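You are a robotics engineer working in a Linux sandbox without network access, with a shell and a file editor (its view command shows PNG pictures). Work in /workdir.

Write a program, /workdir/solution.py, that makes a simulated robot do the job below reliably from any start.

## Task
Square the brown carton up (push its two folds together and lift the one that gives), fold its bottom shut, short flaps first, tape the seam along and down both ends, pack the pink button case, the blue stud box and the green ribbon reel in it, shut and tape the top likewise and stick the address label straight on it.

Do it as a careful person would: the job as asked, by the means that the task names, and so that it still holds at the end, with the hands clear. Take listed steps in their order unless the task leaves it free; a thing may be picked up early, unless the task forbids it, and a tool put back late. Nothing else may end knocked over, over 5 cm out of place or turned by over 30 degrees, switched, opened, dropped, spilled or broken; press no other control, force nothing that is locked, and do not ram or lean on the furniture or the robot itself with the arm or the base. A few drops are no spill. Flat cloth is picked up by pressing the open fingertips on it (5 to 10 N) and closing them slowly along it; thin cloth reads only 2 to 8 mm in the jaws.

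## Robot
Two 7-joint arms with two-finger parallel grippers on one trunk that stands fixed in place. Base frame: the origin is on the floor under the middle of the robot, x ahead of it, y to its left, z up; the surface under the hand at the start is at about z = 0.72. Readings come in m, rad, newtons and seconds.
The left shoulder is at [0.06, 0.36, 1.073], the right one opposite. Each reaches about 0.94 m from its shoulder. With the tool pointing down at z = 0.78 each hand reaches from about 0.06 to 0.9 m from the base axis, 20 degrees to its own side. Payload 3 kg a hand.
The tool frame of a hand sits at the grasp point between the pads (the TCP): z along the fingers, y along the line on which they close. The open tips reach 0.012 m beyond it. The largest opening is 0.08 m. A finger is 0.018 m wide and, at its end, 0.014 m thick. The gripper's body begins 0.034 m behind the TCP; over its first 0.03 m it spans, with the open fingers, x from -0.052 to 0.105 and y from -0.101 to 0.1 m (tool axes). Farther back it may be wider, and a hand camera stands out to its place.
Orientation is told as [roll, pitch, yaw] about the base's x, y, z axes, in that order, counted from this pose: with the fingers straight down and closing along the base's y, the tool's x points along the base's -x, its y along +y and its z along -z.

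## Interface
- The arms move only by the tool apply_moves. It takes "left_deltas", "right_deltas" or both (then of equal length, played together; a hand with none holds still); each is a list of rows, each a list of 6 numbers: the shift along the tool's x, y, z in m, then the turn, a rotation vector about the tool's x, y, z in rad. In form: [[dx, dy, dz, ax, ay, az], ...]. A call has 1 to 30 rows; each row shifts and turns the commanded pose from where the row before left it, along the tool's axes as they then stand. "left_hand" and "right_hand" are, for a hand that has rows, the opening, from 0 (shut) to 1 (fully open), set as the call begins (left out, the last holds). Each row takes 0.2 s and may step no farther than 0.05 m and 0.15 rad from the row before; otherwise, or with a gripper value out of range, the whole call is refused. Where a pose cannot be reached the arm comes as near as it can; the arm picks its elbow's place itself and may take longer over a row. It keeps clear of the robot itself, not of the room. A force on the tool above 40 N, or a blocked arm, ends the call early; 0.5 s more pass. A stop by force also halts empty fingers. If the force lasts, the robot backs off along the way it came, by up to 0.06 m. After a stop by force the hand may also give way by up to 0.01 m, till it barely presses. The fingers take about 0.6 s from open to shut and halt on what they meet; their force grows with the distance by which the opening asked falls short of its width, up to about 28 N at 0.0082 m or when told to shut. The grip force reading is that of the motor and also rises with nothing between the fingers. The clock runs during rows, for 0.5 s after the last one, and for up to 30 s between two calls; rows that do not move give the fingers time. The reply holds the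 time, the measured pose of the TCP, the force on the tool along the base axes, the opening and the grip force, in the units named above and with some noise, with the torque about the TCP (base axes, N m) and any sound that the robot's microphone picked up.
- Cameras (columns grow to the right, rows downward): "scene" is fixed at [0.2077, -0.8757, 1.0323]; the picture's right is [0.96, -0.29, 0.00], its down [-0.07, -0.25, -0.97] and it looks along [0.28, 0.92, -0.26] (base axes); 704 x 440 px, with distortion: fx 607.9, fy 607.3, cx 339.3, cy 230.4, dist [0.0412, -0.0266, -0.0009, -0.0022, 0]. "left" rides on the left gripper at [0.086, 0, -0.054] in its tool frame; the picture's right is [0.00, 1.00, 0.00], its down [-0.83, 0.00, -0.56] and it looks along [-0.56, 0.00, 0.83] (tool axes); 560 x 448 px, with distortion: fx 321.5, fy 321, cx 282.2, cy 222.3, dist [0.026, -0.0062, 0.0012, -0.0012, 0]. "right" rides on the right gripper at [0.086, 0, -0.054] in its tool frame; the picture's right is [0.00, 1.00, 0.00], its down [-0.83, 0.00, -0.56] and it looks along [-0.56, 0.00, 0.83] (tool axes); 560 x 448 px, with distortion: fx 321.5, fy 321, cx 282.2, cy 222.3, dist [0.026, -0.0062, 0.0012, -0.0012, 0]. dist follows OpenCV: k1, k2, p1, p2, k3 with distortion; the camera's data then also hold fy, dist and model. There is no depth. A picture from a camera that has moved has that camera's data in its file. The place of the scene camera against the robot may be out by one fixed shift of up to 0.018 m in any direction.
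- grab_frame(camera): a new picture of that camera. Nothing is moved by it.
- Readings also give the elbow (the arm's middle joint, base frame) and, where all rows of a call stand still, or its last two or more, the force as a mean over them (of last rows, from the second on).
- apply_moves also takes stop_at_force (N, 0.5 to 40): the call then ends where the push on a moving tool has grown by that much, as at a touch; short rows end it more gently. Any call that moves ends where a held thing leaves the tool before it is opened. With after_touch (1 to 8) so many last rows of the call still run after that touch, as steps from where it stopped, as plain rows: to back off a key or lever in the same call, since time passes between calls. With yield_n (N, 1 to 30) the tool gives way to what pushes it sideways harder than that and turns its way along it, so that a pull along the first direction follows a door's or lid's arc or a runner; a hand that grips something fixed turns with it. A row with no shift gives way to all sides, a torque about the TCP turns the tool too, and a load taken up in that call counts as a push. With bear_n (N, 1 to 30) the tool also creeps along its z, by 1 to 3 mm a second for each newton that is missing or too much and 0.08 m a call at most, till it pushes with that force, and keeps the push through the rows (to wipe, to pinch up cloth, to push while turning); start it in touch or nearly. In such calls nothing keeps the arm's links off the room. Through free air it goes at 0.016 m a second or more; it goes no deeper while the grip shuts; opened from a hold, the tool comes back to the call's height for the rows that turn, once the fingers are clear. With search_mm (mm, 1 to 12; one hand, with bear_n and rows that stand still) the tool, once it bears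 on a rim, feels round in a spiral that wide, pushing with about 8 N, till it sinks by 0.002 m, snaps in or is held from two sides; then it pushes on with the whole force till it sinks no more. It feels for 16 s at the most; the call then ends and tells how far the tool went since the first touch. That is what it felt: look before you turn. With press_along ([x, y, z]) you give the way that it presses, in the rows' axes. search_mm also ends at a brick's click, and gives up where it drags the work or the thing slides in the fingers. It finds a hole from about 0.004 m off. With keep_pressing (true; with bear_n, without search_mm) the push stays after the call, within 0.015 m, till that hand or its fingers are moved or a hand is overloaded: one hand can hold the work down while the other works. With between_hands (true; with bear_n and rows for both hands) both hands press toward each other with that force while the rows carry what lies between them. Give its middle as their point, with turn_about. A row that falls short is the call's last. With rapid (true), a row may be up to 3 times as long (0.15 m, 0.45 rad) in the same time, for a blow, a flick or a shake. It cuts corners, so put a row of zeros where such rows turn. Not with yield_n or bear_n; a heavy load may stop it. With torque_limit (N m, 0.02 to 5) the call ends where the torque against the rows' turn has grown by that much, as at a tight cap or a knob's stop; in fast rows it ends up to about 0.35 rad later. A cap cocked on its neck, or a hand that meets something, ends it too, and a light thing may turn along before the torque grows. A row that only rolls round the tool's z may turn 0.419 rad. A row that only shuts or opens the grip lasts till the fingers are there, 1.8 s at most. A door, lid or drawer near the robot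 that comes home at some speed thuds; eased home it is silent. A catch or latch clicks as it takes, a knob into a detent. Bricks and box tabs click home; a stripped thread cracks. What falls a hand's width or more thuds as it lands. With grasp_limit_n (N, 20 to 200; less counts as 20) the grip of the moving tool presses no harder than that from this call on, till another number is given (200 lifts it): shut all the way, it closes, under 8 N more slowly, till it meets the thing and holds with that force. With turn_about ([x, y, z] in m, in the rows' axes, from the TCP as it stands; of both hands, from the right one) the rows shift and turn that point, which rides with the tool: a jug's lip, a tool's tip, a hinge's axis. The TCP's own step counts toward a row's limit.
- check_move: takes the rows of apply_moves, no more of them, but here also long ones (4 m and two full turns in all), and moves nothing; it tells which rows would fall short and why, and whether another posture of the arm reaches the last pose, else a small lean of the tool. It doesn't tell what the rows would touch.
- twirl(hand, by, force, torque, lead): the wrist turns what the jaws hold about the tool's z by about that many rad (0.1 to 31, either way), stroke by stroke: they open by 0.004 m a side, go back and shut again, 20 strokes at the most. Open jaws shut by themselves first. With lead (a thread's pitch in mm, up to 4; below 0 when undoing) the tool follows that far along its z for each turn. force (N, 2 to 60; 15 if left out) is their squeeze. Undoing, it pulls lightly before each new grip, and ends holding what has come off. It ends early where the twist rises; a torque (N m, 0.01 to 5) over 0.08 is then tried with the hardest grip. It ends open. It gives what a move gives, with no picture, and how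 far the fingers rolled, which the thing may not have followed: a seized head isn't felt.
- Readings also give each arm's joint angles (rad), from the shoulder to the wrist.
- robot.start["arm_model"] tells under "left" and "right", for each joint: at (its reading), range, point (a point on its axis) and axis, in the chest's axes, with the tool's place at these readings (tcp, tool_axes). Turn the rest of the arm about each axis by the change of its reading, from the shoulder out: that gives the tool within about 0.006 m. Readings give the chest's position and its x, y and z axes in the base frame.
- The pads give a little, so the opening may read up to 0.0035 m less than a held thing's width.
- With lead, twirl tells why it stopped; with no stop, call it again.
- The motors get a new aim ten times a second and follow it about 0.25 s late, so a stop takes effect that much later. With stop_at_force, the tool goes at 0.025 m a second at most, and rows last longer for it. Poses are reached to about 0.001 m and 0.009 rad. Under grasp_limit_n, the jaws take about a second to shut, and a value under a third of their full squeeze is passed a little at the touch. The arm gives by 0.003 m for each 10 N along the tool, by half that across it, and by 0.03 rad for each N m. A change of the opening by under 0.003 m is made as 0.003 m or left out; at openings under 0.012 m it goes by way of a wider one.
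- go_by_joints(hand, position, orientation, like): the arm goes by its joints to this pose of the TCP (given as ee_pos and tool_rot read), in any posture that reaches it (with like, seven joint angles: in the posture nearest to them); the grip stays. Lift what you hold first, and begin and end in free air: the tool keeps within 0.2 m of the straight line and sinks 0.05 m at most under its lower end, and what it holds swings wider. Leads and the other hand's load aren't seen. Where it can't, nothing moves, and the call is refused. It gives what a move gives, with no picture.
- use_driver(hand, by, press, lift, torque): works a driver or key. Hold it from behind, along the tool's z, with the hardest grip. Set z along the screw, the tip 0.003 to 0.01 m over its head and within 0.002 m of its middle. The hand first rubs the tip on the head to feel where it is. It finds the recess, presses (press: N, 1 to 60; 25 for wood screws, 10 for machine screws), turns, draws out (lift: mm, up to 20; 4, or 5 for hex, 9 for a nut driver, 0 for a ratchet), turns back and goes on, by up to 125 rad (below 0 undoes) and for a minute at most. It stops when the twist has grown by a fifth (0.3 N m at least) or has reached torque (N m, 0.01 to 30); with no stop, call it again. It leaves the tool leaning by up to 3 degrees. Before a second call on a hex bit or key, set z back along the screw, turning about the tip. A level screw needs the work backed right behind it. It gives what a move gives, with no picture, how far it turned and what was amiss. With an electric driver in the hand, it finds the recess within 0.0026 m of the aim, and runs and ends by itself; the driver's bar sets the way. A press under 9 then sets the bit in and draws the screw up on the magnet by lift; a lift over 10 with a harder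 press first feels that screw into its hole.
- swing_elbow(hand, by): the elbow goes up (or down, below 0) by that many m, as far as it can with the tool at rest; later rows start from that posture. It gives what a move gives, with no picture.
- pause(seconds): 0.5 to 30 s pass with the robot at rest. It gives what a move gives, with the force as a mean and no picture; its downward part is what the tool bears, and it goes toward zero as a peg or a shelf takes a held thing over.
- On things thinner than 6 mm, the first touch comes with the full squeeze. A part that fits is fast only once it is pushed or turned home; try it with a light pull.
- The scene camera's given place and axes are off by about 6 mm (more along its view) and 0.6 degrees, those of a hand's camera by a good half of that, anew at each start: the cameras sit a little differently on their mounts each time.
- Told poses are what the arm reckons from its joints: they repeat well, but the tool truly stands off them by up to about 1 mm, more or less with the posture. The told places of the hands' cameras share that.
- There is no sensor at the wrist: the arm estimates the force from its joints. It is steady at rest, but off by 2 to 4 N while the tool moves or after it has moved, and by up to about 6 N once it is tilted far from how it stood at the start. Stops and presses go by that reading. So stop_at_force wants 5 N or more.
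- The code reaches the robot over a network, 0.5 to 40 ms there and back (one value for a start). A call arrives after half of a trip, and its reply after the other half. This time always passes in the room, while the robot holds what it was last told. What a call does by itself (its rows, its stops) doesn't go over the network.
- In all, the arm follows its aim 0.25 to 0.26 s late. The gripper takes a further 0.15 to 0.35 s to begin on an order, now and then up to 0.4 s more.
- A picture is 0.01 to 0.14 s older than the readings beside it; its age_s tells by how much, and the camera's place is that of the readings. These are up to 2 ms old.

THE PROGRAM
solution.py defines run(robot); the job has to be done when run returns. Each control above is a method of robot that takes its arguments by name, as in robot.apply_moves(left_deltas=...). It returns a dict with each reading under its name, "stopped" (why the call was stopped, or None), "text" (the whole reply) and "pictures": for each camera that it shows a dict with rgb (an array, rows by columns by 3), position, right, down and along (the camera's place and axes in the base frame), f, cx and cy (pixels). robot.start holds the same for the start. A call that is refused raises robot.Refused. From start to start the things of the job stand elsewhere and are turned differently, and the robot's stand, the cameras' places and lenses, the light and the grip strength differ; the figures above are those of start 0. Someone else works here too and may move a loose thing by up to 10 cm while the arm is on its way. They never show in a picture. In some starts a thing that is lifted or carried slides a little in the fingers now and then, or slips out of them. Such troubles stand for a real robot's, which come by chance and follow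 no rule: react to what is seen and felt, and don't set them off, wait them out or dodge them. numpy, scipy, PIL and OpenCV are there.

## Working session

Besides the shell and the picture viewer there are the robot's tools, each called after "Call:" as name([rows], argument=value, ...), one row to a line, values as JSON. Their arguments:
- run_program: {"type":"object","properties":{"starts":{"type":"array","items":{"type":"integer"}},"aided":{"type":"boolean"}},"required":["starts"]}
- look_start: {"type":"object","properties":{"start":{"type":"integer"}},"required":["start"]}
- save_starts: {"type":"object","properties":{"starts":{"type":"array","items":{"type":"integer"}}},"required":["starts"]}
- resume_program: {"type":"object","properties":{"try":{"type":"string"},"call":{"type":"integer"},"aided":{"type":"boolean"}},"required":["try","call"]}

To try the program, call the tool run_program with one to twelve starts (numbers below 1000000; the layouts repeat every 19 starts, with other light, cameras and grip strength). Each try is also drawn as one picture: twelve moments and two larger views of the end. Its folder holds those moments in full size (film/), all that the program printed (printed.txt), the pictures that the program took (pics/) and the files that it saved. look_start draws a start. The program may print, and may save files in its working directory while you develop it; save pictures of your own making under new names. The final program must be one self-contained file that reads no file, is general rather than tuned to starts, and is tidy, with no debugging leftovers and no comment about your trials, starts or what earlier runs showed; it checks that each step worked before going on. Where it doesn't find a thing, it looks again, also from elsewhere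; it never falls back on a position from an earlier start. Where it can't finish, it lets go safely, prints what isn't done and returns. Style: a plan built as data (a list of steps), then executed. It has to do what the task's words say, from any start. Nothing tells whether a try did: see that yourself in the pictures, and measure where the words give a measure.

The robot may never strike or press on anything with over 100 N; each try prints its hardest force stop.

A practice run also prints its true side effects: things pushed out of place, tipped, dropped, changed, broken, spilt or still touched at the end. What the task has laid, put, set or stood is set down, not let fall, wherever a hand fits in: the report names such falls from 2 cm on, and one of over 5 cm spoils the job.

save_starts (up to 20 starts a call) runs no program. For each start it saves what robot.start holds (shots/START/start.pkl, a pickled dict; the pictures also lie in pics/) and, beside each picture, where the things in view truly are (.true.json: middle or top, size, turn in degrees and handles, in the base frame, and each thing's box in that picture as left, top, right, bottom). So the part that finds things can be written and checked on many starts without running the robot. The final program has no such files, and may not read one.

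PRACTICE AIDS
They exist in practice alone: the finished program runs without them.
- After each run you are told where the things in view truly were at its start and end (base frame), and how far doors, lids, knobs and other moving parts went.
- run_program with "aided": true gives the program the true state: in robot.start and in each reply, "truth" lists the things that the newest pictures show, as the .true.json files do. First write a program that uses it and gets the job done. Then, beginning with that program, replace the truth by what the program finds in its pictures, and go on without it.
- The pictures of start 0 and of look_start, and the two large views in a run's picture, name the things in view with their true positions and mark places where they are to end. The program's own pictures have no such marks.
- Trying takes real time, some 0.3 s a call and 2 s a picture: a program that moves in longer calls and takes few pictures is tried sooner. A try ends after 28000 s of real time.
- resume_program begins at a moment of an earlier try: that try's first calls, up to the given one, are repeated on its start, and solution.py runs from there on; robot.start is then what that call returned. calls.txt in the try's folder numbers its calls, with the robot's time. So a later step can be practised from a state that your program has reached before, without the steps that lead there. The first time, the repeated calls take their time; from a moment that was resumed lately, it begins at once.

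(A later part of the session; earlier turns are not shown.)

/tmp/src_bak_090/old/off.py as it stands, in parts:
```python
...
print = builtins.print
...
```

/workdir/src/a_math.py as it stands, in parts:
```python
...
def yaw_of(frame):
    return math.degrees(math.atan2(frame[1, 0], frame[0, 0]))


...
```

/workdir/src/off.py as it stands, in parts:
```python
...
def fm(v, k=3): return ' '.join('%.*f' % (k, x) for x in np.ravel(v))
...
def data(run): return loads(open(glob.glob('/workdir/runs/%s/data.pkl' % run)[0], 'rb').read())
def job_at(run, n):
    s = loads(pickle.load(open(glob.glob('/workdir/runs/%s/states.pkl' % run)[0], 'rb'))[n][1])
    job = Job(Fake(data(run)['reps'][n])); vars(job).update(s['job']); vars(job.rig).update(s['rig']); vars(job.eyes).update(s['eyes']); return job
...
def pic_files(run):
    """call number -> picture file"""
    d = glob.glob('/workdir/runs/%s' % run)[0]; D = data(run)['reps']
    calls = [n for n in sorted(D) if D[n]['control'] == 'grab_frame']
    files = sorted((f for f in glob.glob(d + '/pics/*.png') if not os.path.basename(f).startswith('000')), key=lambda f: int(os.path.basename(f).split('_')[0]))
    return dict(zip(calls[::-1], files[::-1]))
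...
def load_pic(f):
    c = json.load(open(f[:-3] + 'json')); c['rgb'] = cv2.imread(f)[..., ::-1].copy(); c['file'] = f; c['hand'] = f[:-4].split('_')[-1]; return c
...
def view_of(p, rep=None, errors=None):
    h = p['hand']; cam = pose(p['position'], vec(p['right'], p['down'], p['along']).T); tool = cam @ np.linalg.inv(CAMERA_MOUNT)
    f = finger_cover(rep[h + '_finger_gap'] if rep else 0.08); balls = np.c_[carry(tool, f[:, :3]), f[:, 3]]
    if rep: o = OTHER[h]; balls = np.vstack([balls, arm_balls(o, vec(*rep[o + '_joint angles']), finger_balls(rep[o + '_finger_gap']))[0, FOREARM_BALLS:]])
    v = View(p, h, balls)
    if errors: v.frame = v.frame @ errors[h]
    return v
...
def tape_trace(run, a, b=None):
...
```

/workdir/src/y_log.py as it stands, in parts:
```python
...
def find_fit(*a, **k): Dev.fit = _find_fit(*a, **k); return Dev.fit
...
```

```bash
cd /workdir; grep "^== \(8\|21\) " runs/103_start62/log.txt runs/103_start42/log.txt; python3 -c "
exec(open('/workdir/src/off.py').read())
import re
for run in ('103_start62','103_start42'):
  for l in open('/workdir/runs/%s/log.txt'%run):
    m=re.match(r'== (8|21) @(\d+)',l)
    if m and (run.endswith('62') or m[1]=='8'): tape_trace(run,int(m[2])); print()
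" | cut -c1-190; cat src/h_eyes.py | sed -n 1,80p
```

```text
runs/103_start62/log.txt:== 8 @208 t=423 (796s) tape the bottom
runs/103_start62/log.txt:== 21 @522 t=1020 (1670s) tape the top
runs/103_start42/log.txt:== 8 @187 t=369 (627s) tape the bottom
runs/103_start42/log.txt:== 21 @507 t=1001 (1558s) tape the top
runs/103_start42/log.txt:== 21 @570 t=1110 (1748s) tape the top
215 roller -0 136 38 aim 135 39 slope 96 F -0 1 -7 g 0.0219 FL 1 0 1 
224 roller -0 135 39 aim 136 40 slope 96 F 0 4 -8 g 0.0219 FL -0 -1 -1 
225 roller -0 135 39 aim 136 40 slope 96 F 0 4 -8 g 0.0219 FL 1 -1 7 
226 roller -0 136 39 aim 136 40 slope 96 F 1 4 -8 g 0.0219 FL -1 2 11 
227 roller -1 124 -46 aim 123 -46 slope 106 F -1 3 -6 g 0.0219 FL -1 1 10 
228 roller -2 119 -48 aim 112 -46 slope 104 F -1 8 -7 g 0.0219 FL 0 -1 10 rip
229 roller -0 124 -46 aim 123 -46 slope 106 F -1 1 -6 g 0.0219 FL -0 -2 9 
230 roller 0 123 -14 aim 123 -14 slope 106 F 0 3 -7 g 0.0219 FL -1 -1 9 
231 roller -1 119 -15 aim 112 -14 slope 104 F -0 7 -5 g 0.0219 FL -0 -1 10 rip
232 roller -0 124 -14 aim 124 -14 slope 106 F -0 3 -8 g 0.0219 FL -1 -1 10 
233 roller -0 100 11 aim 100 9 slope 95 F -1 5 -1 g 0.0219 FL 0 -1 9 rip
234 roller 0 81 11 aim 80 9 slope 85 F -1 3 1 g 0.0219 FL -0 -1 9 rip
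235 roller 0 80 11 aim 80 9 slope 85 F -0 3 1 g 0.0219 FL -0 -1 -1 
240 roller -0 50 11 aim 47 7 slope 57 F -2 4 3 g 0.0219 FL 1 -1 0 rip, rip
241 roller 0 -25 11 aim -28 7 slope 43 F -0 2 1 g 0.0219 FL -0 -0 -0 rip, rip, rip, rip
242 roller 0 -88 11 aim -90 8 slope 37 F -2 3 -0 g 0.0219 FL -1 -2 -1 rip, rip, rip, rip
245 roller 0 -88 11 aim -90 8 slope 37 F -2 4 -2 g 0.0219 FL 0 0 1 
246 roller 0 -88 11 aim -90 8 slope 37 F -3 4 -2 g 0.0219 FL 0 0 2 
247 roller 1 -89 11 aim -90 8 slope 37 F -2 5 -2 g 0.0219 FL -2 1 16 
248 roller -0 -124 -44 aim -123 -44 slope 22 F -3 3 -7 g 0.0219 FL -1 -0 15 
249 roller 1 -120 -48 aim -115 -44 slope 24 F -2 -6 -5 g 0.0219 FL -1 2 14 rip
250 roller 1 -123 -44 aim -123 -44 slope 22 F -2 3 -7 g 0.0219 FL -1 2 15 
251 roller -0 -123 -44 aim -124 -44 slope 38 F -1 4 -5 g 0.0219 FL -1 2 15 
252 roller 0 -120 -45 aim -117 -44 slope 47 F -1 -2 -5 g 0.0219 FL -1 2 15 
253 roller 0 -122 -45 aim -117 -44 slope 51 F -2 -5 -4 g 0.0219 FL -1 2 14 snap
254 roller -0 -125 21 aim -125 20 slope 56 F -1 3 -7 g 0.0219 FL -1 1 15 
255 roller 0 -126 21 aim -125 20 slope 56 F -1 3 -6 g 0.0219 FL 0 -1 1 
256 roller 0 -29 100 aim -30 100 slope 60 F -2 3 -8 g 0.0219 FL -0 -1 1 

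528 roller -1 136 38 aim 135 39 slope 96 F -1 3 -6 g 0.0219 FL -1 -0 1 
538 roller -0 136 40 aim 135 40 slope 96 F 0 2 -5 g 0.0219 FL 0 -0 1 
539 roller -0 136 40 aim 135 40 slope 96 F 1 2 -5 g 0.0219 FL 0 -2 7 
540 roller -0 136 40 aim 135 40 slope 96 F 1 2 -5 g 0.0219 FL 0 2 12 
541 roller -0 125 -46 aim 124 -46 slope 106 F -0 1 -6 g 0.0219 FL 0 2 11 
542 roller -1 120 -48 aim 112 -46 slope 104 F -0 9 -7 g 0.0219 FL 0 -0 11 rip
543 roller -0 123 -46 aim 124 -46 slope 106 F -1 3 -6 g 0.0219 FL -0 -1 11 
544 roller -2 123 -14 aim 124 -14 slope 106 F 1 2 -7 g 0.0219 FL -0 0 11 
545 roller -1 119 -15 aim 113 -14 slope 104 F -1 9 -5 g 0.0219 FL 0 -0 11 rip
546 roller -1 124 -14 aim 124 -14 slope 106 F -0 2 -5 g 0.0219 FL 0 0 11 
547 roller -1 100 10 aim 100 9 slope 95 F -1 3 -3 g 0.0219 FL 0 0 11 rip
548 roller -0 80 10 aim 80 9 slope 85 F 0 5 -1 g 0.0219 FL 1 -0 11 rip
549 roller 0 79 10 aim 80 9 slope 85 F 1 4 -1 g 0.0219 FL -1 1 2 
555 roller -1 51 10 aim 49 7 slope 58 F -0 4 0 g 0.0219 FL 1 -0 0 rip, rip
556 roller -1 -22 10 aim -25 7 slope 43 F -2 5 -1 g 0.0219 FL -1 -1 1 rip, rip, rip, rip
557 roller -1 -88 10 aim -90 8 slope 37 F -1 3 -1 g 0.0219 FL 1 -1 2 rip, rip, rip, rip
560 roller -1 -88 10 aim -90 8 slope 37 F -0 4 0 g 0.0219 FL -1 -0 1 
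561 roller -1 -88 10 aim -90 8 slope 37 F -0 4 0 g 0.0219 FL -2 -1 3 
562 roller -1 -88 10 aim -90 8 slope 38 F -0 4 -0 g 0.0219 FL -1 1 12 
563 roller -2 -123 -44 aim -124 -44 slope 22 F -2 3 -6 g 0.0219 FL -2 1 13 
564 roller -2 -119 -48 aim -115 -44 slope 23 F -1 -5 -4 g 0.0219 FL -2 2 12 rip
565 roller -1 -124 -43 aim -124 -44 slope 22 F -1 4 -8 g 0.0219 FL -2 2 13 
566 roller -1 -123 -43 aim -124 -44 slope 38 F -1 4 -6 g 0.0219 FL -1 1 12 
567 roller -1 -119 -45 aim -118 -44 slope 47 F -1 1 -7 g 0.0219 FL -1 1 12 
568 roller -1 -120 -45 aim -117 -44 slope 51 F -1 -1 -6 g 0.0219 FL -2 2 13 snap
569 roller -1 -124 20 aim -125 20 slope 56 F -1 4 -8 g 0.0219 FL -1 2 12 
570 roller -0 -124 20 aim -125 20 slope 56 F -1 3 -7 g 0.0219 FL 1 -0 2 
571 roller 0 -29 100 aim -30 100 slope 60 F -0 3 -7 g 0.0219 FL 1 -1 2 

194 roller 0 136 39 aim 135 39 slope 96 F 1 1 -4 g 0.022 FL -1 -1 0 
205 roller -0 135 40 aim 136 40 slope 96 F 0 1 -4 g 0.022 FL 1 0 1 
206 roller -0 135 40 aim 136 40 slope 96 F 0 1 -4 g 0.022 FL 0 1 8 
207 roller -0 135 40 aim 136 40 slope 96 F 0 1 -4 g 0.022 FL 1 -0 13 
208 roller -0 124 -47 aim 124 -46 slope 106 F -1 2 -3 g 0.022 FL 1 -1 12 
209 roller 0 119 -48 aim 112 -46 slope 104 F -1 7 -3 g 0.022 FL 1 -1 12 rip
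210 roller -0 123 -46 aim 123 -46 slope 106 F -1 1 -3 g 0.022 FL 1 -1 13 
211 roller 0 124 -14 aim 123 -14 slope 106 F -0 3 -5 g 0.022 FL 0 -0 13 
212 roller -1 119 -16 aim 113 -14 slope 104 F -0 8 -4 g 0.022 FL 1 -2 13 rip
213 roller -1 123 -14 aim 124 -14 slope 106 F 1 1 -5 g 0.022 FL 0 -1 12 
214 roller -0 99 11 aim 100 9 slope 95 F -1 1 2 g 0.022 FL 1 -0 12 rip
215 roller -0 80 10 aim 80 9 slope 85 F 1 3 4 g 0.022 FL 1 -0 13 rip
216 roller -1 80 10 aim 80 9 slope 85 F 1 2 4 g 0.022 FL 1 -1 -0 
218 roller -0 79 10 aim 80 9 slope 85 F 0 3 4 g 0.022 FL -1 -0 -0 
221 roller -0 51 10 aim 47 7 slope 57 F -1 4 5 g 0.022 FL -0 1 -1 rip, rip
222 roller -0 -25 10 aim -28 7 slope 43 F 1 3 4 g 0.022 FL -0 1 1 rip, rip, rip, rip
223 roller -0 -88 10 aim -90 8 slope 37 F 0 4 3 g 0.022 FL -2 1 0 rip, rip, rip, rip
226 roller -0 -88 10 aim -90 8 slope 37 F -1 3 3 g 0.022 FL -0 -1 0 
227 roller -0 -88 10 aim -90 8 slope 37 F -1 3 3 g 0.022 FL -2 -0 -1 
228 roller -0 -88 10 aim -90 8 slope 37 F -0 3 2 g 0.022 FL -1 -2 11 
229 roller -0 -124 -44 aim -123 -44 slope 22 F -1 1 -2 g 0.022 FL -1 -2 11 
230 roller 0 -119 -47 aim -114 -44 slope 23 F 0 -6 -3 g 0.022 FL -1 1 11 rip
231 roller 0 -123 -44 aim -123 -44 slope 22 F 1 2 -5 g 0.022 FL -1 1 11 
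232 roller -0 -124 -44 aim -124 -44 slope 38 F 1 1 -5 g 0.022 FL -1 -0 11 
233 roller 0 -119 -45 aim -117 -44 slope 46 F 0 -0 -6 g 0.022 FL -1 1 11 
234 roller 0 -120 -45 aim -117 -44 slope 51 F -1 -3 -2 g 0.022 FL -1 0 10 snap
235 roller -1 -125 20 aim -125 20 slope 56 F 1 2 -5 g 0.022 FL -1 0 11 
236 roller -0 -125 20 aim -125 20 slope 56 F 1 2 -5 g 0.022 FL -1 0 0 
237 roller 0 -30 100 aim -30 100 slope 60 F -1 1 -3 g 0.022 FL -1 -1 0 



# ---------------------------------------------------------------- finding the things

Look = namedtuple("Look", "shape tint height step swing least angles", defaults=((),))
BUTTONS = [box for x in (-0.0245, 0, 0.0245) for y in (-0.012, 0.012) for box in drum(shift(x, y), 0.0115, 0.012, 4)]
HANDLE = Box(shift(-0.2295, 0.0335), vec(0.0635, 0.009, 0.0155))
SHEET = Box(np.eye(4), vec(0.0575, 0.0385, 0.0003))
LOOKS = {
    "leaflet": Look(lambda _: leaflet_boxes(np.eye(4), 0.001), None, 0, 0.016, 25, 0.2),
    "label": Look(lambda _: [SHEET, block(shift(0.027, 0, -FEEDER_HEIGHT), 0.057, 0.059, 0.0735)], None, FEEDER_HEIGHT, 0.008, 180, 0.2),
    "stuck label": Look(lambda _: [SHEET], WOOD, 0, 0.006, 24, 0.2),
    "tape gun": Look(lambda _: [HANDLE] + drum(shift(-0.1055, 0.061, 0.0255), 0.0365, 0.0005), RED, GUN_HALF_HEIGHT, 0.006, 180, 0.18),
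    "held gun": Look(lambda _: moved(turn(X, -90), [HANDLE]), RED, 0, 0.004, 24, 0.2),
    "flat carton": Look(lambda _: panels(2.3), None, 0, 0.011, 90, 0.15),
    "pink button case": Look(lambda _: BUTTONS, PINK, 0.015, 0.005, 90, 0.07),
    "blue stud box": Look(lambda _: [Box(np.eye(4), GOODS["blue stud box"])], BLUE, 0.016, 0.005, 90, 0.15),
    REEL: Look(lambda _: drum(shift(z=0.0138), 0.0262, 0.0005) + drum(np.eye(4), 0.024, 0.013), GREEN, 0.014, 0.005, 0, 0.2),
    "squared carton": Look(lambda angles: tube_panels(*angles), None, 0, 0.008, 20, 0.12, (88,)),
    "lying carton": Look(lambda angles: moved(shift(0.0346), tube_panels(*angles, top=(90,) * 4)), None, 0, 0.008, 20, 0.12, (90,)),
    "carton": Look(None, None, 0, 0.008, 20, 0.12)}
SIGNS = {"leaflet": (lambda tones: 1 - WOOD(tones), 5, 0.4), "label": (by_dark_grey, 5, 0.6), "tape gun": (RED, 8, 0.1),
         "flat carton": (WOOD, 25, 0.9), **{name: (LOOKS[name].tint, 5, 0.3) for name in GOODS}}


def grid(step, xs, ys, z=0.0):
    return vec(*itertools.product(np.arange(*xs, step), np.arange(*ys, step), [z]))


def tint_shares(views, tint, points, blur=1):
    """A tint at the points in each view, masked where the view doesn't show the point."""
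    pixels = [view.project(points)[0] for view in views]
    return np.ma.array([sample(blurred(tint(view.tones), blur), each) for view, each in zip(views, pixels)],
                       mask=[sample(view.clear, each) < 0.5 for view, each in zip(views, pixels)])


def disc(step, radius):
    shifts = grid(step, *[(-radius, radius + step / 2)] * 2)
    return shifts[np.linalg.norm(shifts, axis=1) < 1.05 * radius]


def best_fits(wire, views, frames, angles, step):
    """Fits from each of the frames, the best first. Near the best ones it searches finely, as a like edge may have misled them."""
    fits = sorted((wire.refine(views, frame, angles, (0.8 * step, 0.002, 0.0007)) for frame in frames), key=lambda fit: -fit.score)
    fits += [wire.refine(views, frame, fit.angles, (0.0015, 0.0007)) for fit in fits[:2]
             for frame in wire.search(views, fit.frame, fit.angles, disc(0.3 * step, 1.5 * step), 8, 0.3 * step, 3)]
    return sorted(fits, key=lambda fit: -fit.score)


def table_corner(views):
    cells = grid(0.005, (0.1, 0.7), (-0.7, 0.7), TABLE).reshape(120, -1, 3)
    wood = np.ma.median(tint_shares(views, WOOD, cells), 0).filled(0) > 0.5
    patches = cv2.connectedComponents(cv2.morphologyEx(np.uint8(wood), cv2.MORPH_OPEN, np.ones((3, 3))))[1]
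    wood = patches == np.bincount(patches[wood]).argmax()
    front = np.percentile(np.where(wood, cells[..., 0], 9).min(0)[wood.any(0)], 45)
    return shift(front, np.percentile(np.where(wood, cells[..., 1], -9).max(1)[wood.any(1)], 60), TABLE)


def discover(name, views, table):
    """Seeks a thing wherever on the table there is a sign of it; None if it isn't made out."""
    look, (tint, blur, least) = LOOKS[name], SIGNS[name]
    wire = Wireframe(look.shape, vec(), look.tint)
    middle = wire.placed(np.eye(4), vec())[1].mean(0)
    spots = carry(table, grid(look.step, (0.01, 0.58), (-1.1, 0), look.height + middle[2]))
    spots = spots[tint_shares(views, tint, spots, blur).mean(0).filled(0) > least]
    if not len(spots):
        return None
    centre = np.median(spots, 0)
    frames = wire.search(views, shift(*centre - middle), vec(), spots - centre, look.swing, look.step, 12)
    fit = best_fits(wire, views, frames, vec(), look.step)[0]
    return fit.frame if fit.support > look.least else None


def wire_of(name, state):
    """The wireframe of a thing, with its frame and angles in a state."""
    if isinstance(state, Standing):
        angles = vec(*flap_angles(state).values(), 89)
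        return Wireframe(functools.partial(standing_panels, state.rim), angles, None), state.frame, angles
    angles = vec(*LOOKS[name].angles)
    return Wireframe(LOOKS[name].shape, angles, LOOKS[name].tint), state, angles
```

```bash
cd /workdir; python3 -c "
exec(open('/workdir/src/off.py').read())
tape_trace('103_start42',507)
" | cut -c1-150; awk '/^== 21/{f=1} f' runs/103_start42/log.txt | head -24 | cut -c1-150; sed -n 80,189p src/h_eyes.py
```

```text
514 roller 0 136 38 aim 135 38 slope 96 F -2 1 -5 g 0.022 FL -2 -2 -1 
527 roller -1 136 40 aim 136 40 slope 96 F -1 3 -4 g 0.022 FL 0 1 1 
528 roller -1 136 40 aim 136 40 slope 96 F -1 2 -4 g 0.022 FL 1 0 8 
529 roller -1 136 40 aim 136 40 slope 96 F -1 2 -4 g 0.022 FL 1 1 11 
530 roller -0 124 -47 aim 123 -46 slope 106 F -0 4 -5 g 0.022 FL 1 0 10 
531 roller -1 119 -48 aim 112 -46 slope 104 F -0 9 -4 g 0.022 FL 1 0 11 rip
532 roller -0 123 -46 aim 123 -46 slope 106 F 1 2 -5 g 0.022 FL 1 0 10 
533 roller -1 124 -14 aim 124 -14 slope 106 F -1 1 -5 g 0.022 FL 1 1 11 
534 roller -1 119 -16 aim 112 -14 slope 105 F -1 8 -2 g 0.022 FL 1 1 11 rip
535 roller -1 124 -15 aim 123 -14 slope 106 F -1 2 -3 g 0.022 FL 1 1 11 
536 roller -1 100 9 aim 100 9 slope 95 F -0 2 -3 g 0.022 FL 1 0 11 
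537 roller -1 81 9 aim 81 9 slope 85 F -0 3 -5 g 0.022 FL 1 1 11 
538 roller -1 81 9 aim 81 9 slope 85 F -0 3 -5 g 0.022 FL 1 0 10 
539 roller -1 81 108 aim 81 109 slope 85 F -1 2 -7 g 0.022 FL 1 -0 0 rip, snap
547 roller 267 -254 269 aim -256 269 slope 46 F -2 -1 -7 g 0.022 FL 1 0 0 
554 roller 322 -232 -51 aim -232 -51 slope -1 F -1 -1 -4 g 0.022 FL 0 -2 -1 
555 roller 321 -233 -70 aim -232 -70 slope -1 F -2 -1 -4 g 0.022 FL -0 -1 -0 
556 roller 322 -231 -71 aim -232 -70 slope 0 F -2 -1 0 g 0.0499 FL -0 -1 -1 
558 roller 321 -233 78 aim -232 79 slope 0 F -2 0 -2 g 0.0499 FL -1 -1 -0 
== 21 @507 t=1001 (1558s) tape the top
   find 515 held s0.52/0.10 off 2 1 0.1   
Could not tape the top: the roller doesn't lay tape on the lid
   heard 539 ['snap']
   find 548 carton s0.32/0.64 off 0 1 -0.1 87 56 87 86 90  
== 20 @558 t=1090 (1722s) take the tape gun
   find 561 tape s0.46/0.29 off 0 -1 -0.3   
== 21 @570 t=1110 (1748s) tape the top
   find 577 held s0.56/0.11 off 1 -0 -0.1   
   heard 612 ['snap']
== 22 @615 t=1206 (1951s) put the tape gun back
   find 628 tape s0.46/0.29 off 0 -3 -0.6   
== 23 @628 t=1228 (1992s) check the top tape
   find 634 carton s0.30/0.82 off 1 -0 -0.1 86 85 89 89 90  
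   tape 640 1.00 1.00 1.00
== 24 @640 t=1242 (2012s) peel the label off
   find 647 label s0.53/0.53 off -0 -0 0.2   
== 25 @656 t=1270 (2054s) lay the label on the carton
== 26 @667 t=1294 (2100s) press the label down
   find 674 carton s0.29/0.75 off -6 33 -5.3 86 86 89 90 90  
   find 674 stuck s0.49/0.49 off -37 -4 -5.7   
   find 686 carton s0.30/0.83 off 1 0 -0.5 86 86 89 90 89  
   find 686 stuck s0.43/0.42 off -37 -3 -5.3   
== 27 @686 t=1334 (2146s) take the hands away
    return Wireframe(LOOKS[name].shape, angles, LOOKS[name].tint), state, angles


def find_fit(name, views, guess, radius=0.128):
    look, (wire, frame, angles) = LOOKS[name], wire_of(name, guess)
    frames = wire.search(views, frame, angles, disc(look.step, radius), min(look.swing, 90 if name in GOODS else 24), look.step, 6)
    fits = best_fits(wire, views, [frame, *frames], angles, look.step)
    if isinstance(guess, Standing) and np.min(guess.long) < 75:
        for fit in fits[:2]:
            for flap in range(4):
                fit = wire.swing(views, fit, flap, range(-72, 108, 7))
            fits.append(wire.refine(views, fit.frame, fit.angles, (0.004, 0.002, 0.0007)))
    return max(fits, key=lambda fit: fit.score)


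def recognise(name, views, guess, **limits):
    """(score, state) of a thing that lies near where it is guessed to; the state is None if it isn't made out."""
    fit = find_fit(name, views, guess, **limits)
    if fit.support < LOOKS[name].least or len(fit.angles) and abs(fit.angles[-1] - 90) > 20:
        return -1.0, None
    if not isinstance(guess, Standing):
        return fit.score, fit.frame
    long, short = fit.angles[:2], fit.angles[2:4]
    return fit.score, Standing(fit.frame, guess.rim, guess.short if long.min() > 35 else short, long)


def clutter_boxes(views, table, known, level, height):
    """Boxes of a height round what else reaches up to a level: where no view sees through to the bare wood."""
    cells = carry(table, grid(0.005, (0.03, 0.378), (-1.2, -0.03))).reshape(70, -1, 3)
    shares = tint_shares(views, BARE_WOOD, cells + (0, 0, level))
    unknown = box_gap(np.pad(cells + (0, 0, 0.02), ((0, 0), (0, 0), (0, 1)))[:, :, None], known) > 0.03
    solid = np.uint8((shares.max(0).filled(1) < 0.3) & (shares.count(0) > 2) & unknown)
    count, patches = cv2.connectedComponents(cv2.morphologyEx(solid, cv2.MORPH_OPEN, np.ones((4, 4))))
    outlines = [cv2.minAreaRect(np.float32(cells[patches == index][:, :2])) for index in range(1, count)]
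    return [block(place(*middle, TABLE, yaw), *np.maximum(vec(*size) / 2, 0.019), height) for middle, size, yaw in outlines]


def is_gone(name, views, frame, screens):
    """Whether the views that have a free sight of a place show that one of the goods has left it."""
    points = carry(frame, grid(0.25, (-0.75, 0.8), (-0.75, 0.8), 1) * GOODS[name])
    shares = tint_shares(views, LOOKS[name].tint, points, 2)
    shares[np.array([ray_hits(view.frame[:3, 3], points, screens) for view in views])] = np.ma.masked
    return shares.count() > 30 and shares.mean() < 0.15


def place_inside(name, views, carton):
    """How far along the open carton one of the goods lies in it; None if it isn't seen there."""
    cells = grid(0.004, (-0.06, 0.061), (-0.096, 0.097), 0.065 if name == REEL else 0.037)
    found = tint_shares(views, LOOKS[name].tint, carry(carton.frame, cells)).max(0).filled(0) > 0.5
    return cells[found, 1].mean() if found.sum() > 10 else None


def tape_shares(views, carton):
    """How much of the seam, and of each end wall just under it, is seen to be taped."""
    parts = [grid(0.005, (-0.01, 0.011), (-0.095, 0.096))]
    parts += [grid(0.005, (-0.01, 0.011), (-0.035, -0.009))[:, (0, 2, 1)] + (0, end * HALF_LENGTH, 0) for end in (1, -1)]
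    facing = [views] + [[view for view in views if carry(np.linalg.inv(carton.frame), view.frame[:3, 3])[1] * end > 0] for end in (1, -1)]
    return [np.mean(tint_shares(seeing, TAPE, carry(lid(carton), part)).max(0).filled(0) > 0.5) for part, seeing in zip(parts, facing)]


SURVEY = [("left", (0.47, 0.08, TABLE), 0.46, 12, 0), ("left", (0.52, 0, TABLE), 0.42, 25, -85), ("left", (0.72, -0.15, 0.8), 0.45, 50, -35),
          ("right", (0.47, -0.42, TABLE), 0.46, 12, 0), ("right", (0.52, -0.2, TABLE), 0.42, 25, 85), ("right", (0.72, -0.25, 0.8), 0.45, 50, 15),
          ("right", (0.6, -0.68, TABLE), 0.46, 30, -85), ("right", (0.62, -0.66, TABLE), 0.46, 10, 0), ("right", (0.62, -0.7, TABLE), 0.48, 35, 10)]
UNSEEN = [Box(shift(0.7, 0, 0.6), vec(0.5, 1.2, 0.25)), Box(shift(0.94, -0.5, 0.8), vec(0.2, 0.7, 0.2)), *wall_boxes(shift(0.22, 0, TABLE))]


class Eyes:
    """The hands' cameras."""

    def __init__(self, rig):
        self.rig = rig
        self.errors = dict.fromkeys(HANDS, np.eye(4))
        self.table = None

    def view(self, hand):
        rig = self.rig
        picture, fingers = rig.picture(hand), finger_cover(rig.gap(hand))
        fingers[:, :3] = carry(rig.measured(hand), fingers[:, :3])
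        other = arm_balls(OTHER[hand], rig.joints(OTHER[hand]), finger_balls(rig.gap(OTHER[hand])))[0, FOREARM_BALLS:]
        view = View(picture, hand, np.vstack([fingers, other]))
        view.frame = view.frame @ self.errors[hand]
        return view

    def look(self, target, distance, choices):
        """Views of a target from the first of the choices, {hand: (tilt, heading)}, that the empty hands can take."""
        choices = [{hand: angles for hand, angles in choice.items() if not len(self.rig.load[hand])} for choice in choices]
        motion = self.rig.perform(look_motions(target, distance, filter(None, choices)), least=0.01)
        return [self.view(hand) for hand in paths_of(motion.legs)]

    def sweep(self, count=len(SURVEY), swing=0):
        """Views of the whole table; with a swing, from other sides."""
        return [view for hand, target, distance, tilt, heading in SURVEY[:count]
                for view in self.look(target, distance, [{hand: (tilt, heading + swing + more)} for more in (0, 20, -20, -swing)])]

    def survey(self, swing):
        """Learns how the cameras sit and what stands in the way; gives the places of the things of the job."""
        obstacles = self.rig.obstacles
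        obstacles["table"], self.errors = UNSEEN, dict.fromkeys(HANDS, np.eye(4))
        views = self.sweep(swing=swing)
        self.errors = mount_errors(views)
        for view in views:
            view.frame = view.frame @ self.errors[view.hand]
        self.table = table_corner(views[:6])
        found = {name: discover(name, views[:6], self.table) for name in SIGNS}
        missing = [name for name, frame in found.items() if frame is None]
        require(not missing, "not to be seen: " + ", ".join(missing))
        obstacles.update(table=table_boxes(self.table), wall=wall_boxes(self.table), leaflet=leaflet_boxes(found.pop("leaflet")))
        known = obstacles["leaflet"] + [box for name, frame in found.items() for box in SIGHTS[name].boxes(frame)]
        obstacles["clutter"] = clutter_boxes(views, self.table, known, 0.055, 0.11) + clutter_boxes(views, self.table, known, 0.006, 0.012)
        return found
```

```bash
cd /workdir; cat src/x_aided.py; sed -n 1,40p src/f_motions.py; python3 -c "
exec(open('/workdir/src/off.py').read())
exec(open('/workdir/src/x_aided.py').read())
job=job_at('103_start64',512); c=job.where['carton']._replace(short=90,long=90)
DD=data('109_start64'); P=pic_files('109_start64')
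for n in sorted(P)[1:]:
    v=view_of(load_pic(P[n]),DD['reps'][n],job.eyes.errors); t0=time.time()
    f=find_fit('carton',[v],c,radius=0.03); d=np.linalg.inv(c.frame)@f.frame
    print(n, '%.2f %.2f'%(f.support,f.score), fm(d[:2,3]*1000,1), '%.1f'%yaw_of(d), fm(f.angles,0), '%.1fs'%(time.time()-t0))
"
```

```text
# ======================= aided eyes
def t_frame(t, z, a=0): return place(*t['centre'][:2], z, t['yaw'] + a)
def nearest_turn(frame, guess, period):
    k = round(((yaw_of(guess) - yaw_of(frame) + 180) % 360 - 180) / period); return frame @ turn(Z, k * period)
def t_walls(T):
    pts = {}
    for w in ('front', 'back', 'left', 'right'):
        t = T.get('brown carton' if w == 'front' else 'brown carton %s wall' % w)
        if t: pts[w] = vec(*t['centre'])
    return pts
def t_standing(T, guess):
    pts = []
    for w, p in t_walls(T).items(): pts.append((w, p[:2]))
    for n, t in T.items():
        if n.startswith('brown') and n.endswith('flap'): pts.append((n.split()[2], vec(*t['pivot'][:2])))
    if len({w for w, _ in pts}) < 2: return None
    best = None
    for s in (1, -1):
        loc = np.array([dict(front=(0.0717, 0), back=(-0.0717, 0), left=(0, s * 0.1067), right=(0, -s * 0.1067))[w] for w, _ in pts]); P = np.array([p for _, p in pts])
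        a, b = (loc - loc.mean(0)) @ (1, 1j), (P - P.mean(0)) @ (1, 1j); r = (b * a.conj()).sum(); r /= abs(r)
        c = P.mean(0) @ (1, 1j) - r * (loc.mean(0) @ (1, 1j)); e = np.abs(b - r * a).max()
        if best is None or e < best[0]: best = (e, place(c.real, c.imag, TABLE, math.degrees(np.angle(r))))
    frame = nearest_turn(best[1], guess.frame, 180); ang = flap_angles(guess)
    for n, t in T.items():
        if n.startswith('brown') and n.endswith(('top' if guess.rim == UPRIGHT else 'bottom') + ' flap'):
            p = carry(np.linalg.inv(frame), t['pivot']); ang[round(math.degrees(math.atan2(p[1], p[0])) / 90) * 90 % 360] = t['now']
    return Standing(frame, guess.rim, vec(ang[90], ang[270]), vec(ang[0], ang[180]))
def t_state(name, T, guess):
    if name == 'carton': return t_standing(T, guess)
    key = {'tape gun': 'red tape gun', 'label': 'address label'}.get(name, 'brown carton' if 'carton' in name else name)
    if key not in T: return None
    t = T[key]
    if name == 'tape gun': return t_frame(t, 0.749) @ shift(0.1415, -0.0505)
    if name == 'label': return t_frame(t, 0.795, 90)
    if name in GOODS: return nearest_turn(t_frame(t, TABLE + GOODS[name][2]), np.eye(4) if guess is None else guess, 1 if name == REEL else 180)
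    f = t_frame(t, TABLE, 90)
    if name == 'flat carton': return f
    f = nearest_turn(f, guess, 180)
    if name == 'squared carton':
        back = T.get('brown carton back wall')
        if back is None or back['centre'][2] < TABLE + 0.12: return None
        return f
    return f @ shift(-0.0346) if t['tilt'] % 180 < 10 or t['tilt'] > 170 else None


# ---------------------------------------------------------------- motions; each function gives its variants, the best first

SQUEEZE = 0.0055
PALM_LEANS = (12, 16, 6)
SQUARED = shift(y=-0.045)
OVER_THE_TOP = (108, 115, 122, 130)
REEL_PITCH = 10
AT_CARTON = ("carton",)


def drag_motions(start, end):
    """Both hands press on the flat carton and slide it over the table."""
    for ahead, lean in ((0, 0), (0.03, 0), (0.06, 0), (0.06, 15)):
        def press(frame, lift=0.0):
            return {"left": pointing(frame @ shift(0, 0.05, 0.006 + lift), -90),
                    "right": pointing(frame @ shift(ahead, -0.2, 0.009 + lift) @ turn(X, lean), -90)}

        yield Motion([Leg([press(start, 0.12), press(start, 0.02)], gap=0.048), Leg([press(start)], 0.003),
                      Leg([press(blend(start, end, part)) for part in np.linspace(0.2, 1, 5)], 0.008),
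                      Leg([press(end, 0.12)])], AT_CARTON)


def fold_finger(flat, angle, reach, lean):
    """The right fingertips' edge at the fold that gives, when its wall has been turned up by the angle."""
    along = RIGHT_FOLD + SHORT_WALL + np.interp(angle, (66, 100), (0, SQUARED[1, 3])) - reach * cos(angle)
    return {"right": pointing(flat @ shift(0, along, BOARD + reach * sin(angle)) @ turn(X, lean), -90, FINGER_HALF_WIDTH)}


def square_motions(flat):
    """The folds are pushed together; the right one gives and is lifted over the top, so that it springs back square.

    The left hand stays till the right one presses from above; the wall that rises against it shifts the carton.
    """
    def left(along, height, lean=5):
        return {"left": pointing(flat @ shift(0, LEFT_FOLD + along, height) @ turn(X, -lean), -90, -FINGER_HALF_WIDTH)}

    def right(angle, reach, lean=20, lift=0.0):
        return fold_finger(raised(flat, lift), angle, reach, lean)
556 0.24 0.30 12.5 -2.3 4.8 89 89 90 90 90 0.5s
565 0.24 0.25 12.7 -1.9 4.8 89 89 90 90 89 0.5s
574 0.24 0.27 12.6 -1.9 4.4 89 89 90 90 89 0.5s
583 0.22 0.26 12.8 -2.0 4.5 89 89 90 90 89 0.5s
592 0.22 0.23 12.7 -1.4 4.2 89 89 90 90 89 0.5s
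601 0.22 0.22 12.7 -1.5 4.7 90 89 90 90 89 0.5s
603 0.21 0.23 12.7 -0.2 4.6 91 92 90 90 88 0.5s
```

```bash
cd /workdir; python3 -c "
exec(open('/workdir/src/off.py').read())
tape_trace('103_start64',610); print(); tape_trace('103_start42',570)
" | cut -c1-150 | grep "rip\|snap\|^$"; cat src/g_layout.py | sed -n 1,110p; grep -n "def viewpoint" -A12 src/*.py | head -40
```

```text
628 roller 0 118 -47 aim 112 -46 slope 105 F -3 4 -4 g 0.0221 FL -2 2 6 rip, snap, rip
631 roller -0 118 -15 aim 112 -14 slope 105 F -1 5 -3 g 0.0221 FL -1 2 6 snap, rip
633 roller 1 101 14 aim 100 9 slope 95 F -2 1 9 g 0.0219 FL -0 2 6 rip
634 roller -1 82 14 aim 80 9 slope 85 F -2 1 11 g 0.0219 FL -0 2 6 rip
640 roller -1 51 11 aim 46 7 slope 57 F -3 0 6 g 0.0224 FL -1 2 0 rip
641 roller -0 -29 10 aim -31 7 slope 43 F -3 0 4 g 0.0224 FL -0 2 0 rip, rip, rip, rip, rip
642 roller -1 -89 9 aim -90 8 slope 38 F -2 -1 3 g 0.0224 FL -0 2 -1 rip, rip, rip
648 roller 0 -125 -45 aim -123 -44 slope 23 F -2 -2 -3 g 0.0219 FL -3 4 11 rip, rip
649 roller -0 -118 -47 aim -114 -44 slope 23 F -2 -7 -3 g 0.0232 FL -3 4 11 rip, snap, rip
653 roller 1 -29 100 aim -30 100 slope 60 F -4 -2 -5 g 0.0232 FL -1 1 -0 snap

588 roller 0 118 -48 aim 112 -46 slope 104 F -1 7 -6 g 0.022 FL -2 1 11 rip
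591 roller 0 118 -15 aim 112 -14 slope 105 F -0 7 -5 g 0.022 FL -1 -0 11 rip
593 roller 1 99 10 aim 100 9 slope 95 F 0 1 0 g 0.022 FL -1 0 11 rip
594 roller 0 80 10 aim 80 9 slope 85 F -0 2 0 g 0.022 FL -1 1 11 rip
599 roller 0 50 10 aim 47 7 slope 57 F -1 4 4 g 0.022 FL 1 -1 -0 rip, rip
600 roller 0 -26 10 aim -28 7 slope 43 F 2 3 3 g 0.022 FL -0 -1 0 rip, rip, rip, rip
601 roller 1 -89 10 aim -90 8 slope 37 F -0 3 1 g 0.022 FL 1 1 -1 rip, rip, rip, rip
608 roller 1 -120 -48 aim -115 -44 slope 23 F 1 -7 -4 g 0.022 FL -2 3 7 rip
612 roller 1 -121 -45 aim -118 -44 slope 51 F -0 -5 -3 g 0.022 FL -2 2 8 snap


# ---------------------------------------------------------------- choice of the places to work at

Places = namedtuple("Places", "flat work flip")
Trial = namedtuple("Trial", "carton motions gun", defaults=(False,))
SPARE = 0.018
SPREAD = -55


def surface_points(boxes, spacing=0.02):
    """Points on the boxes' upright faces, as balls without size."""
    points = []
    for frame, half in boxes:
        grid = np.array(list(itertools.product(*(np.linspace(-1, 1, math.ceil(2 * size / spacing) + 1) for size in half))))
        points.append(carry(frame, grid[np.abs(grid[:, :2]).max(1) == 1] * half))
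    return np.pad(np.vstack(points), ((0, 0), (0, 1)))


def sweep_boxes(boxes_at, start, end, count=5):
    return [box for part in np.linspace(0, 1, count) for box in boxes_at(blend(start, end, part))]


def taking_room(rig, name, frame):
    """The room for a hand to take one of the goods, and for the thing to rise past whatever overhangs it."""
    column = np.vstack([surface_points(goods_boxes(name, raised(frame, lift)), 0.01) for lift in (0.045, 0.075, 0.105, 0.135)])
    headroom = box_gap(column, rig.boxes((name,))) - 0.002
    return min(headroom, rig.choose(pick_motions(name, frame), enough=SNUG)[0]) if headroom > 0 else headroom


class Planner:
    """Tries motions out on a copy of the rig, in which the arms rest and the goods are left out."""

    def __init__(self, rig):
        self.rig = copy.copy(rig)
        self.room = {name: boxes for name, boxes in rig.obstacles.items() if name not in GOODS and name != "carton"}
        self.table = self.room["table"][0]

    def furnished(self, things, gun=False):
        """The rig among the lasting obstacles and these things; with the gun in its hand or not."""
        rig = self.rig
        rig.obstacles = {name: boxes for name, boxes in self.room.items() if name != "gun" or not gun} | things
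        rig.load = {"left": NOTHING, "right": load_balls("tape gun", GUN_GRIP) if gun else NOTHING}
        rig.reading = {hand + "_joint angles": REST for hand in HANDS}
        rig.reading.update(left_finger_gap=FULL_GAP, right_finger_gap=HANDLE_WIDTH if gun else FULL_GAP)
        return rig

    def margin(self, boxes, overhang=0.0):
        """How far the boxes stay from the table's edges and from the things that are not to be moved."""
        points = surface_points(boxes)
        inside = (self.table.half[:2] - np.abs(carry(np.linalg.inv(self.table.frame), points[:, :3])[:, :2])).min()
        return min(inside + overhang, box_gap(points, [box for name in self.room if name != "table" for box in self.room[name]]))

    def best_place(self, candidates, margin_at, trials_at):
        """The first candidate with room to spare for all its trials, else the roomiest; and what sweeps over the table there."""
        best = (0.0, None, None)
        for frame in candidates:
            room, swept = min(margin_at(frame), SPARE), []
            for trial in trials_at(frame):
                if room <= best[0] + 0.001:
                    break
                clearance, _, motion = self.furnished({"carton": trial.carton}, trial.gun).choose(trial.motions, enough=SPARE)
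                room = min(room, clearance)
                if motion:
                    swept += [surface_points(trial.carton)] + [balls.reshape(-1, 4) for balls in self.rig.hand_balls(motion)]
            if room > best[0] + 0.001:
                best = (room, frame, np.vstack(swept))
            if best[0] >= SPARE - 0.003:
                break
        if best[1] is None:
            raise Trouble("there is no room on the table to work in")
        return best[1:]

    @staticmethod
    def around(x, y, yaw, steps):
        """Places on the table near a preferred one, the nearest first."""
        offsets = sorted(itertools.product(range(-2, 3), repeat=3), key=lambda each: sum(abs(k) ** 1.5 for k in each))
        return [place(x + a * steps[0], y + b * steps[1], TABLE, yaw + c * steps[2]) for a, b, c in offsets]

    def work_place(self, front, middle):
        """Where the flaps are folded and taped and the goods are packed: turned a little, for the sake of the gun hand."""
        def trials(frame):
            tube = turned(frame, np.eye(4))
            yield Trial(tube_boxes(tube), stand_motions(tube, frame))
            for rim, long in ((UPRIGHT, SPREAD), (BOTTOM_UP, 0)):
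                shut, opened = Standing(frame, rim, 90, 90), Standing(frame, rim, 0, long)
                yield Trial(standing_boxes(shut), tape_start_motions(shut, GUN_GRIP), True)
                yield Trial(standing_boxes(opened), tuck_motions(opened))
                yield Trial(standing_boxes(opened._replace(short=90)), close_motions(opened))
                yield Trial(standing_boxes(shut), tape_end_motions(shut, GUN_GRIP), True)
            opened = Standing(frame, UPRIGHT, 0, 0)
            yield Trial(standing_boxes(opened), spread_motions(opened))

        x = max(front + 0.115, 0.4)
        return self.best_place(self.around(x, middle, -16 - 160 * (x - 0.4), (0.012, 0.025, 5)),
                               lambda frame: self.margin(standing_boxes(Standing(frame, UPRIGHT, 0, 0)), 0.01), trials)

    def flip_place(self, work):
        def trials(frame):
            taped = Standing(turned(work, frame), BOTTOM_UP, 90, 90)
            yield Trial(standing_boxes(taped), lay_motions(taped.frame, frame))
            yield Trial(tube_boxes(frame, BOTTOM_UP / 2), raise_motions(frame, work))
            yield Trial(standing_boxes(taped._replace(frame=work)), push_motions(taped._replace(frame=work), taped.frame))

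        return self.best_place(self.around(work[0, 3] + 0.04, work[1, 3], 0, (0.02, 0.02, 4)),
                               lambda frame: self.margin(tube_boxes(frame, 0.1)), trials)

    def flat_place(self, flat, work, front, middle):
        """Where the carton is squared: where it lies if there is room, else it is dragged."""
        def trials(frame):
src/d_see.py:14:def viewpoint(target, distance, tilt, yaw):
src/d_see.py-15-    """Tool pose whose camera sees the target from that far, tilted from the vertical toward the yaw's direction."""
src/d_see.py-16-    camera = place(*target, yaw) @ turn(Y, -tilt) @ DOWN @ turn(Z, 90) @ shift(z=-distance)
src/d_see.py-17-    return camera @ np.linalg.inv(CAMERA_MOUNT)
src/d_see.py-18-
src/d_see.py-19-
src/d_see.py-20-def small_pose(values):
src/d_see.py-21-    return pose(values[:3], Rotation.from_rotvec(values[3:]).as_matrix())
src/d_see.py-22-
src/d_see.py-23-
src/d_see.py-24-def blurred(image, width):
src/d_see.py-25-    return cv2.GaussianBlur(image, (0, 0), width)
src/d_see.py-26-
```

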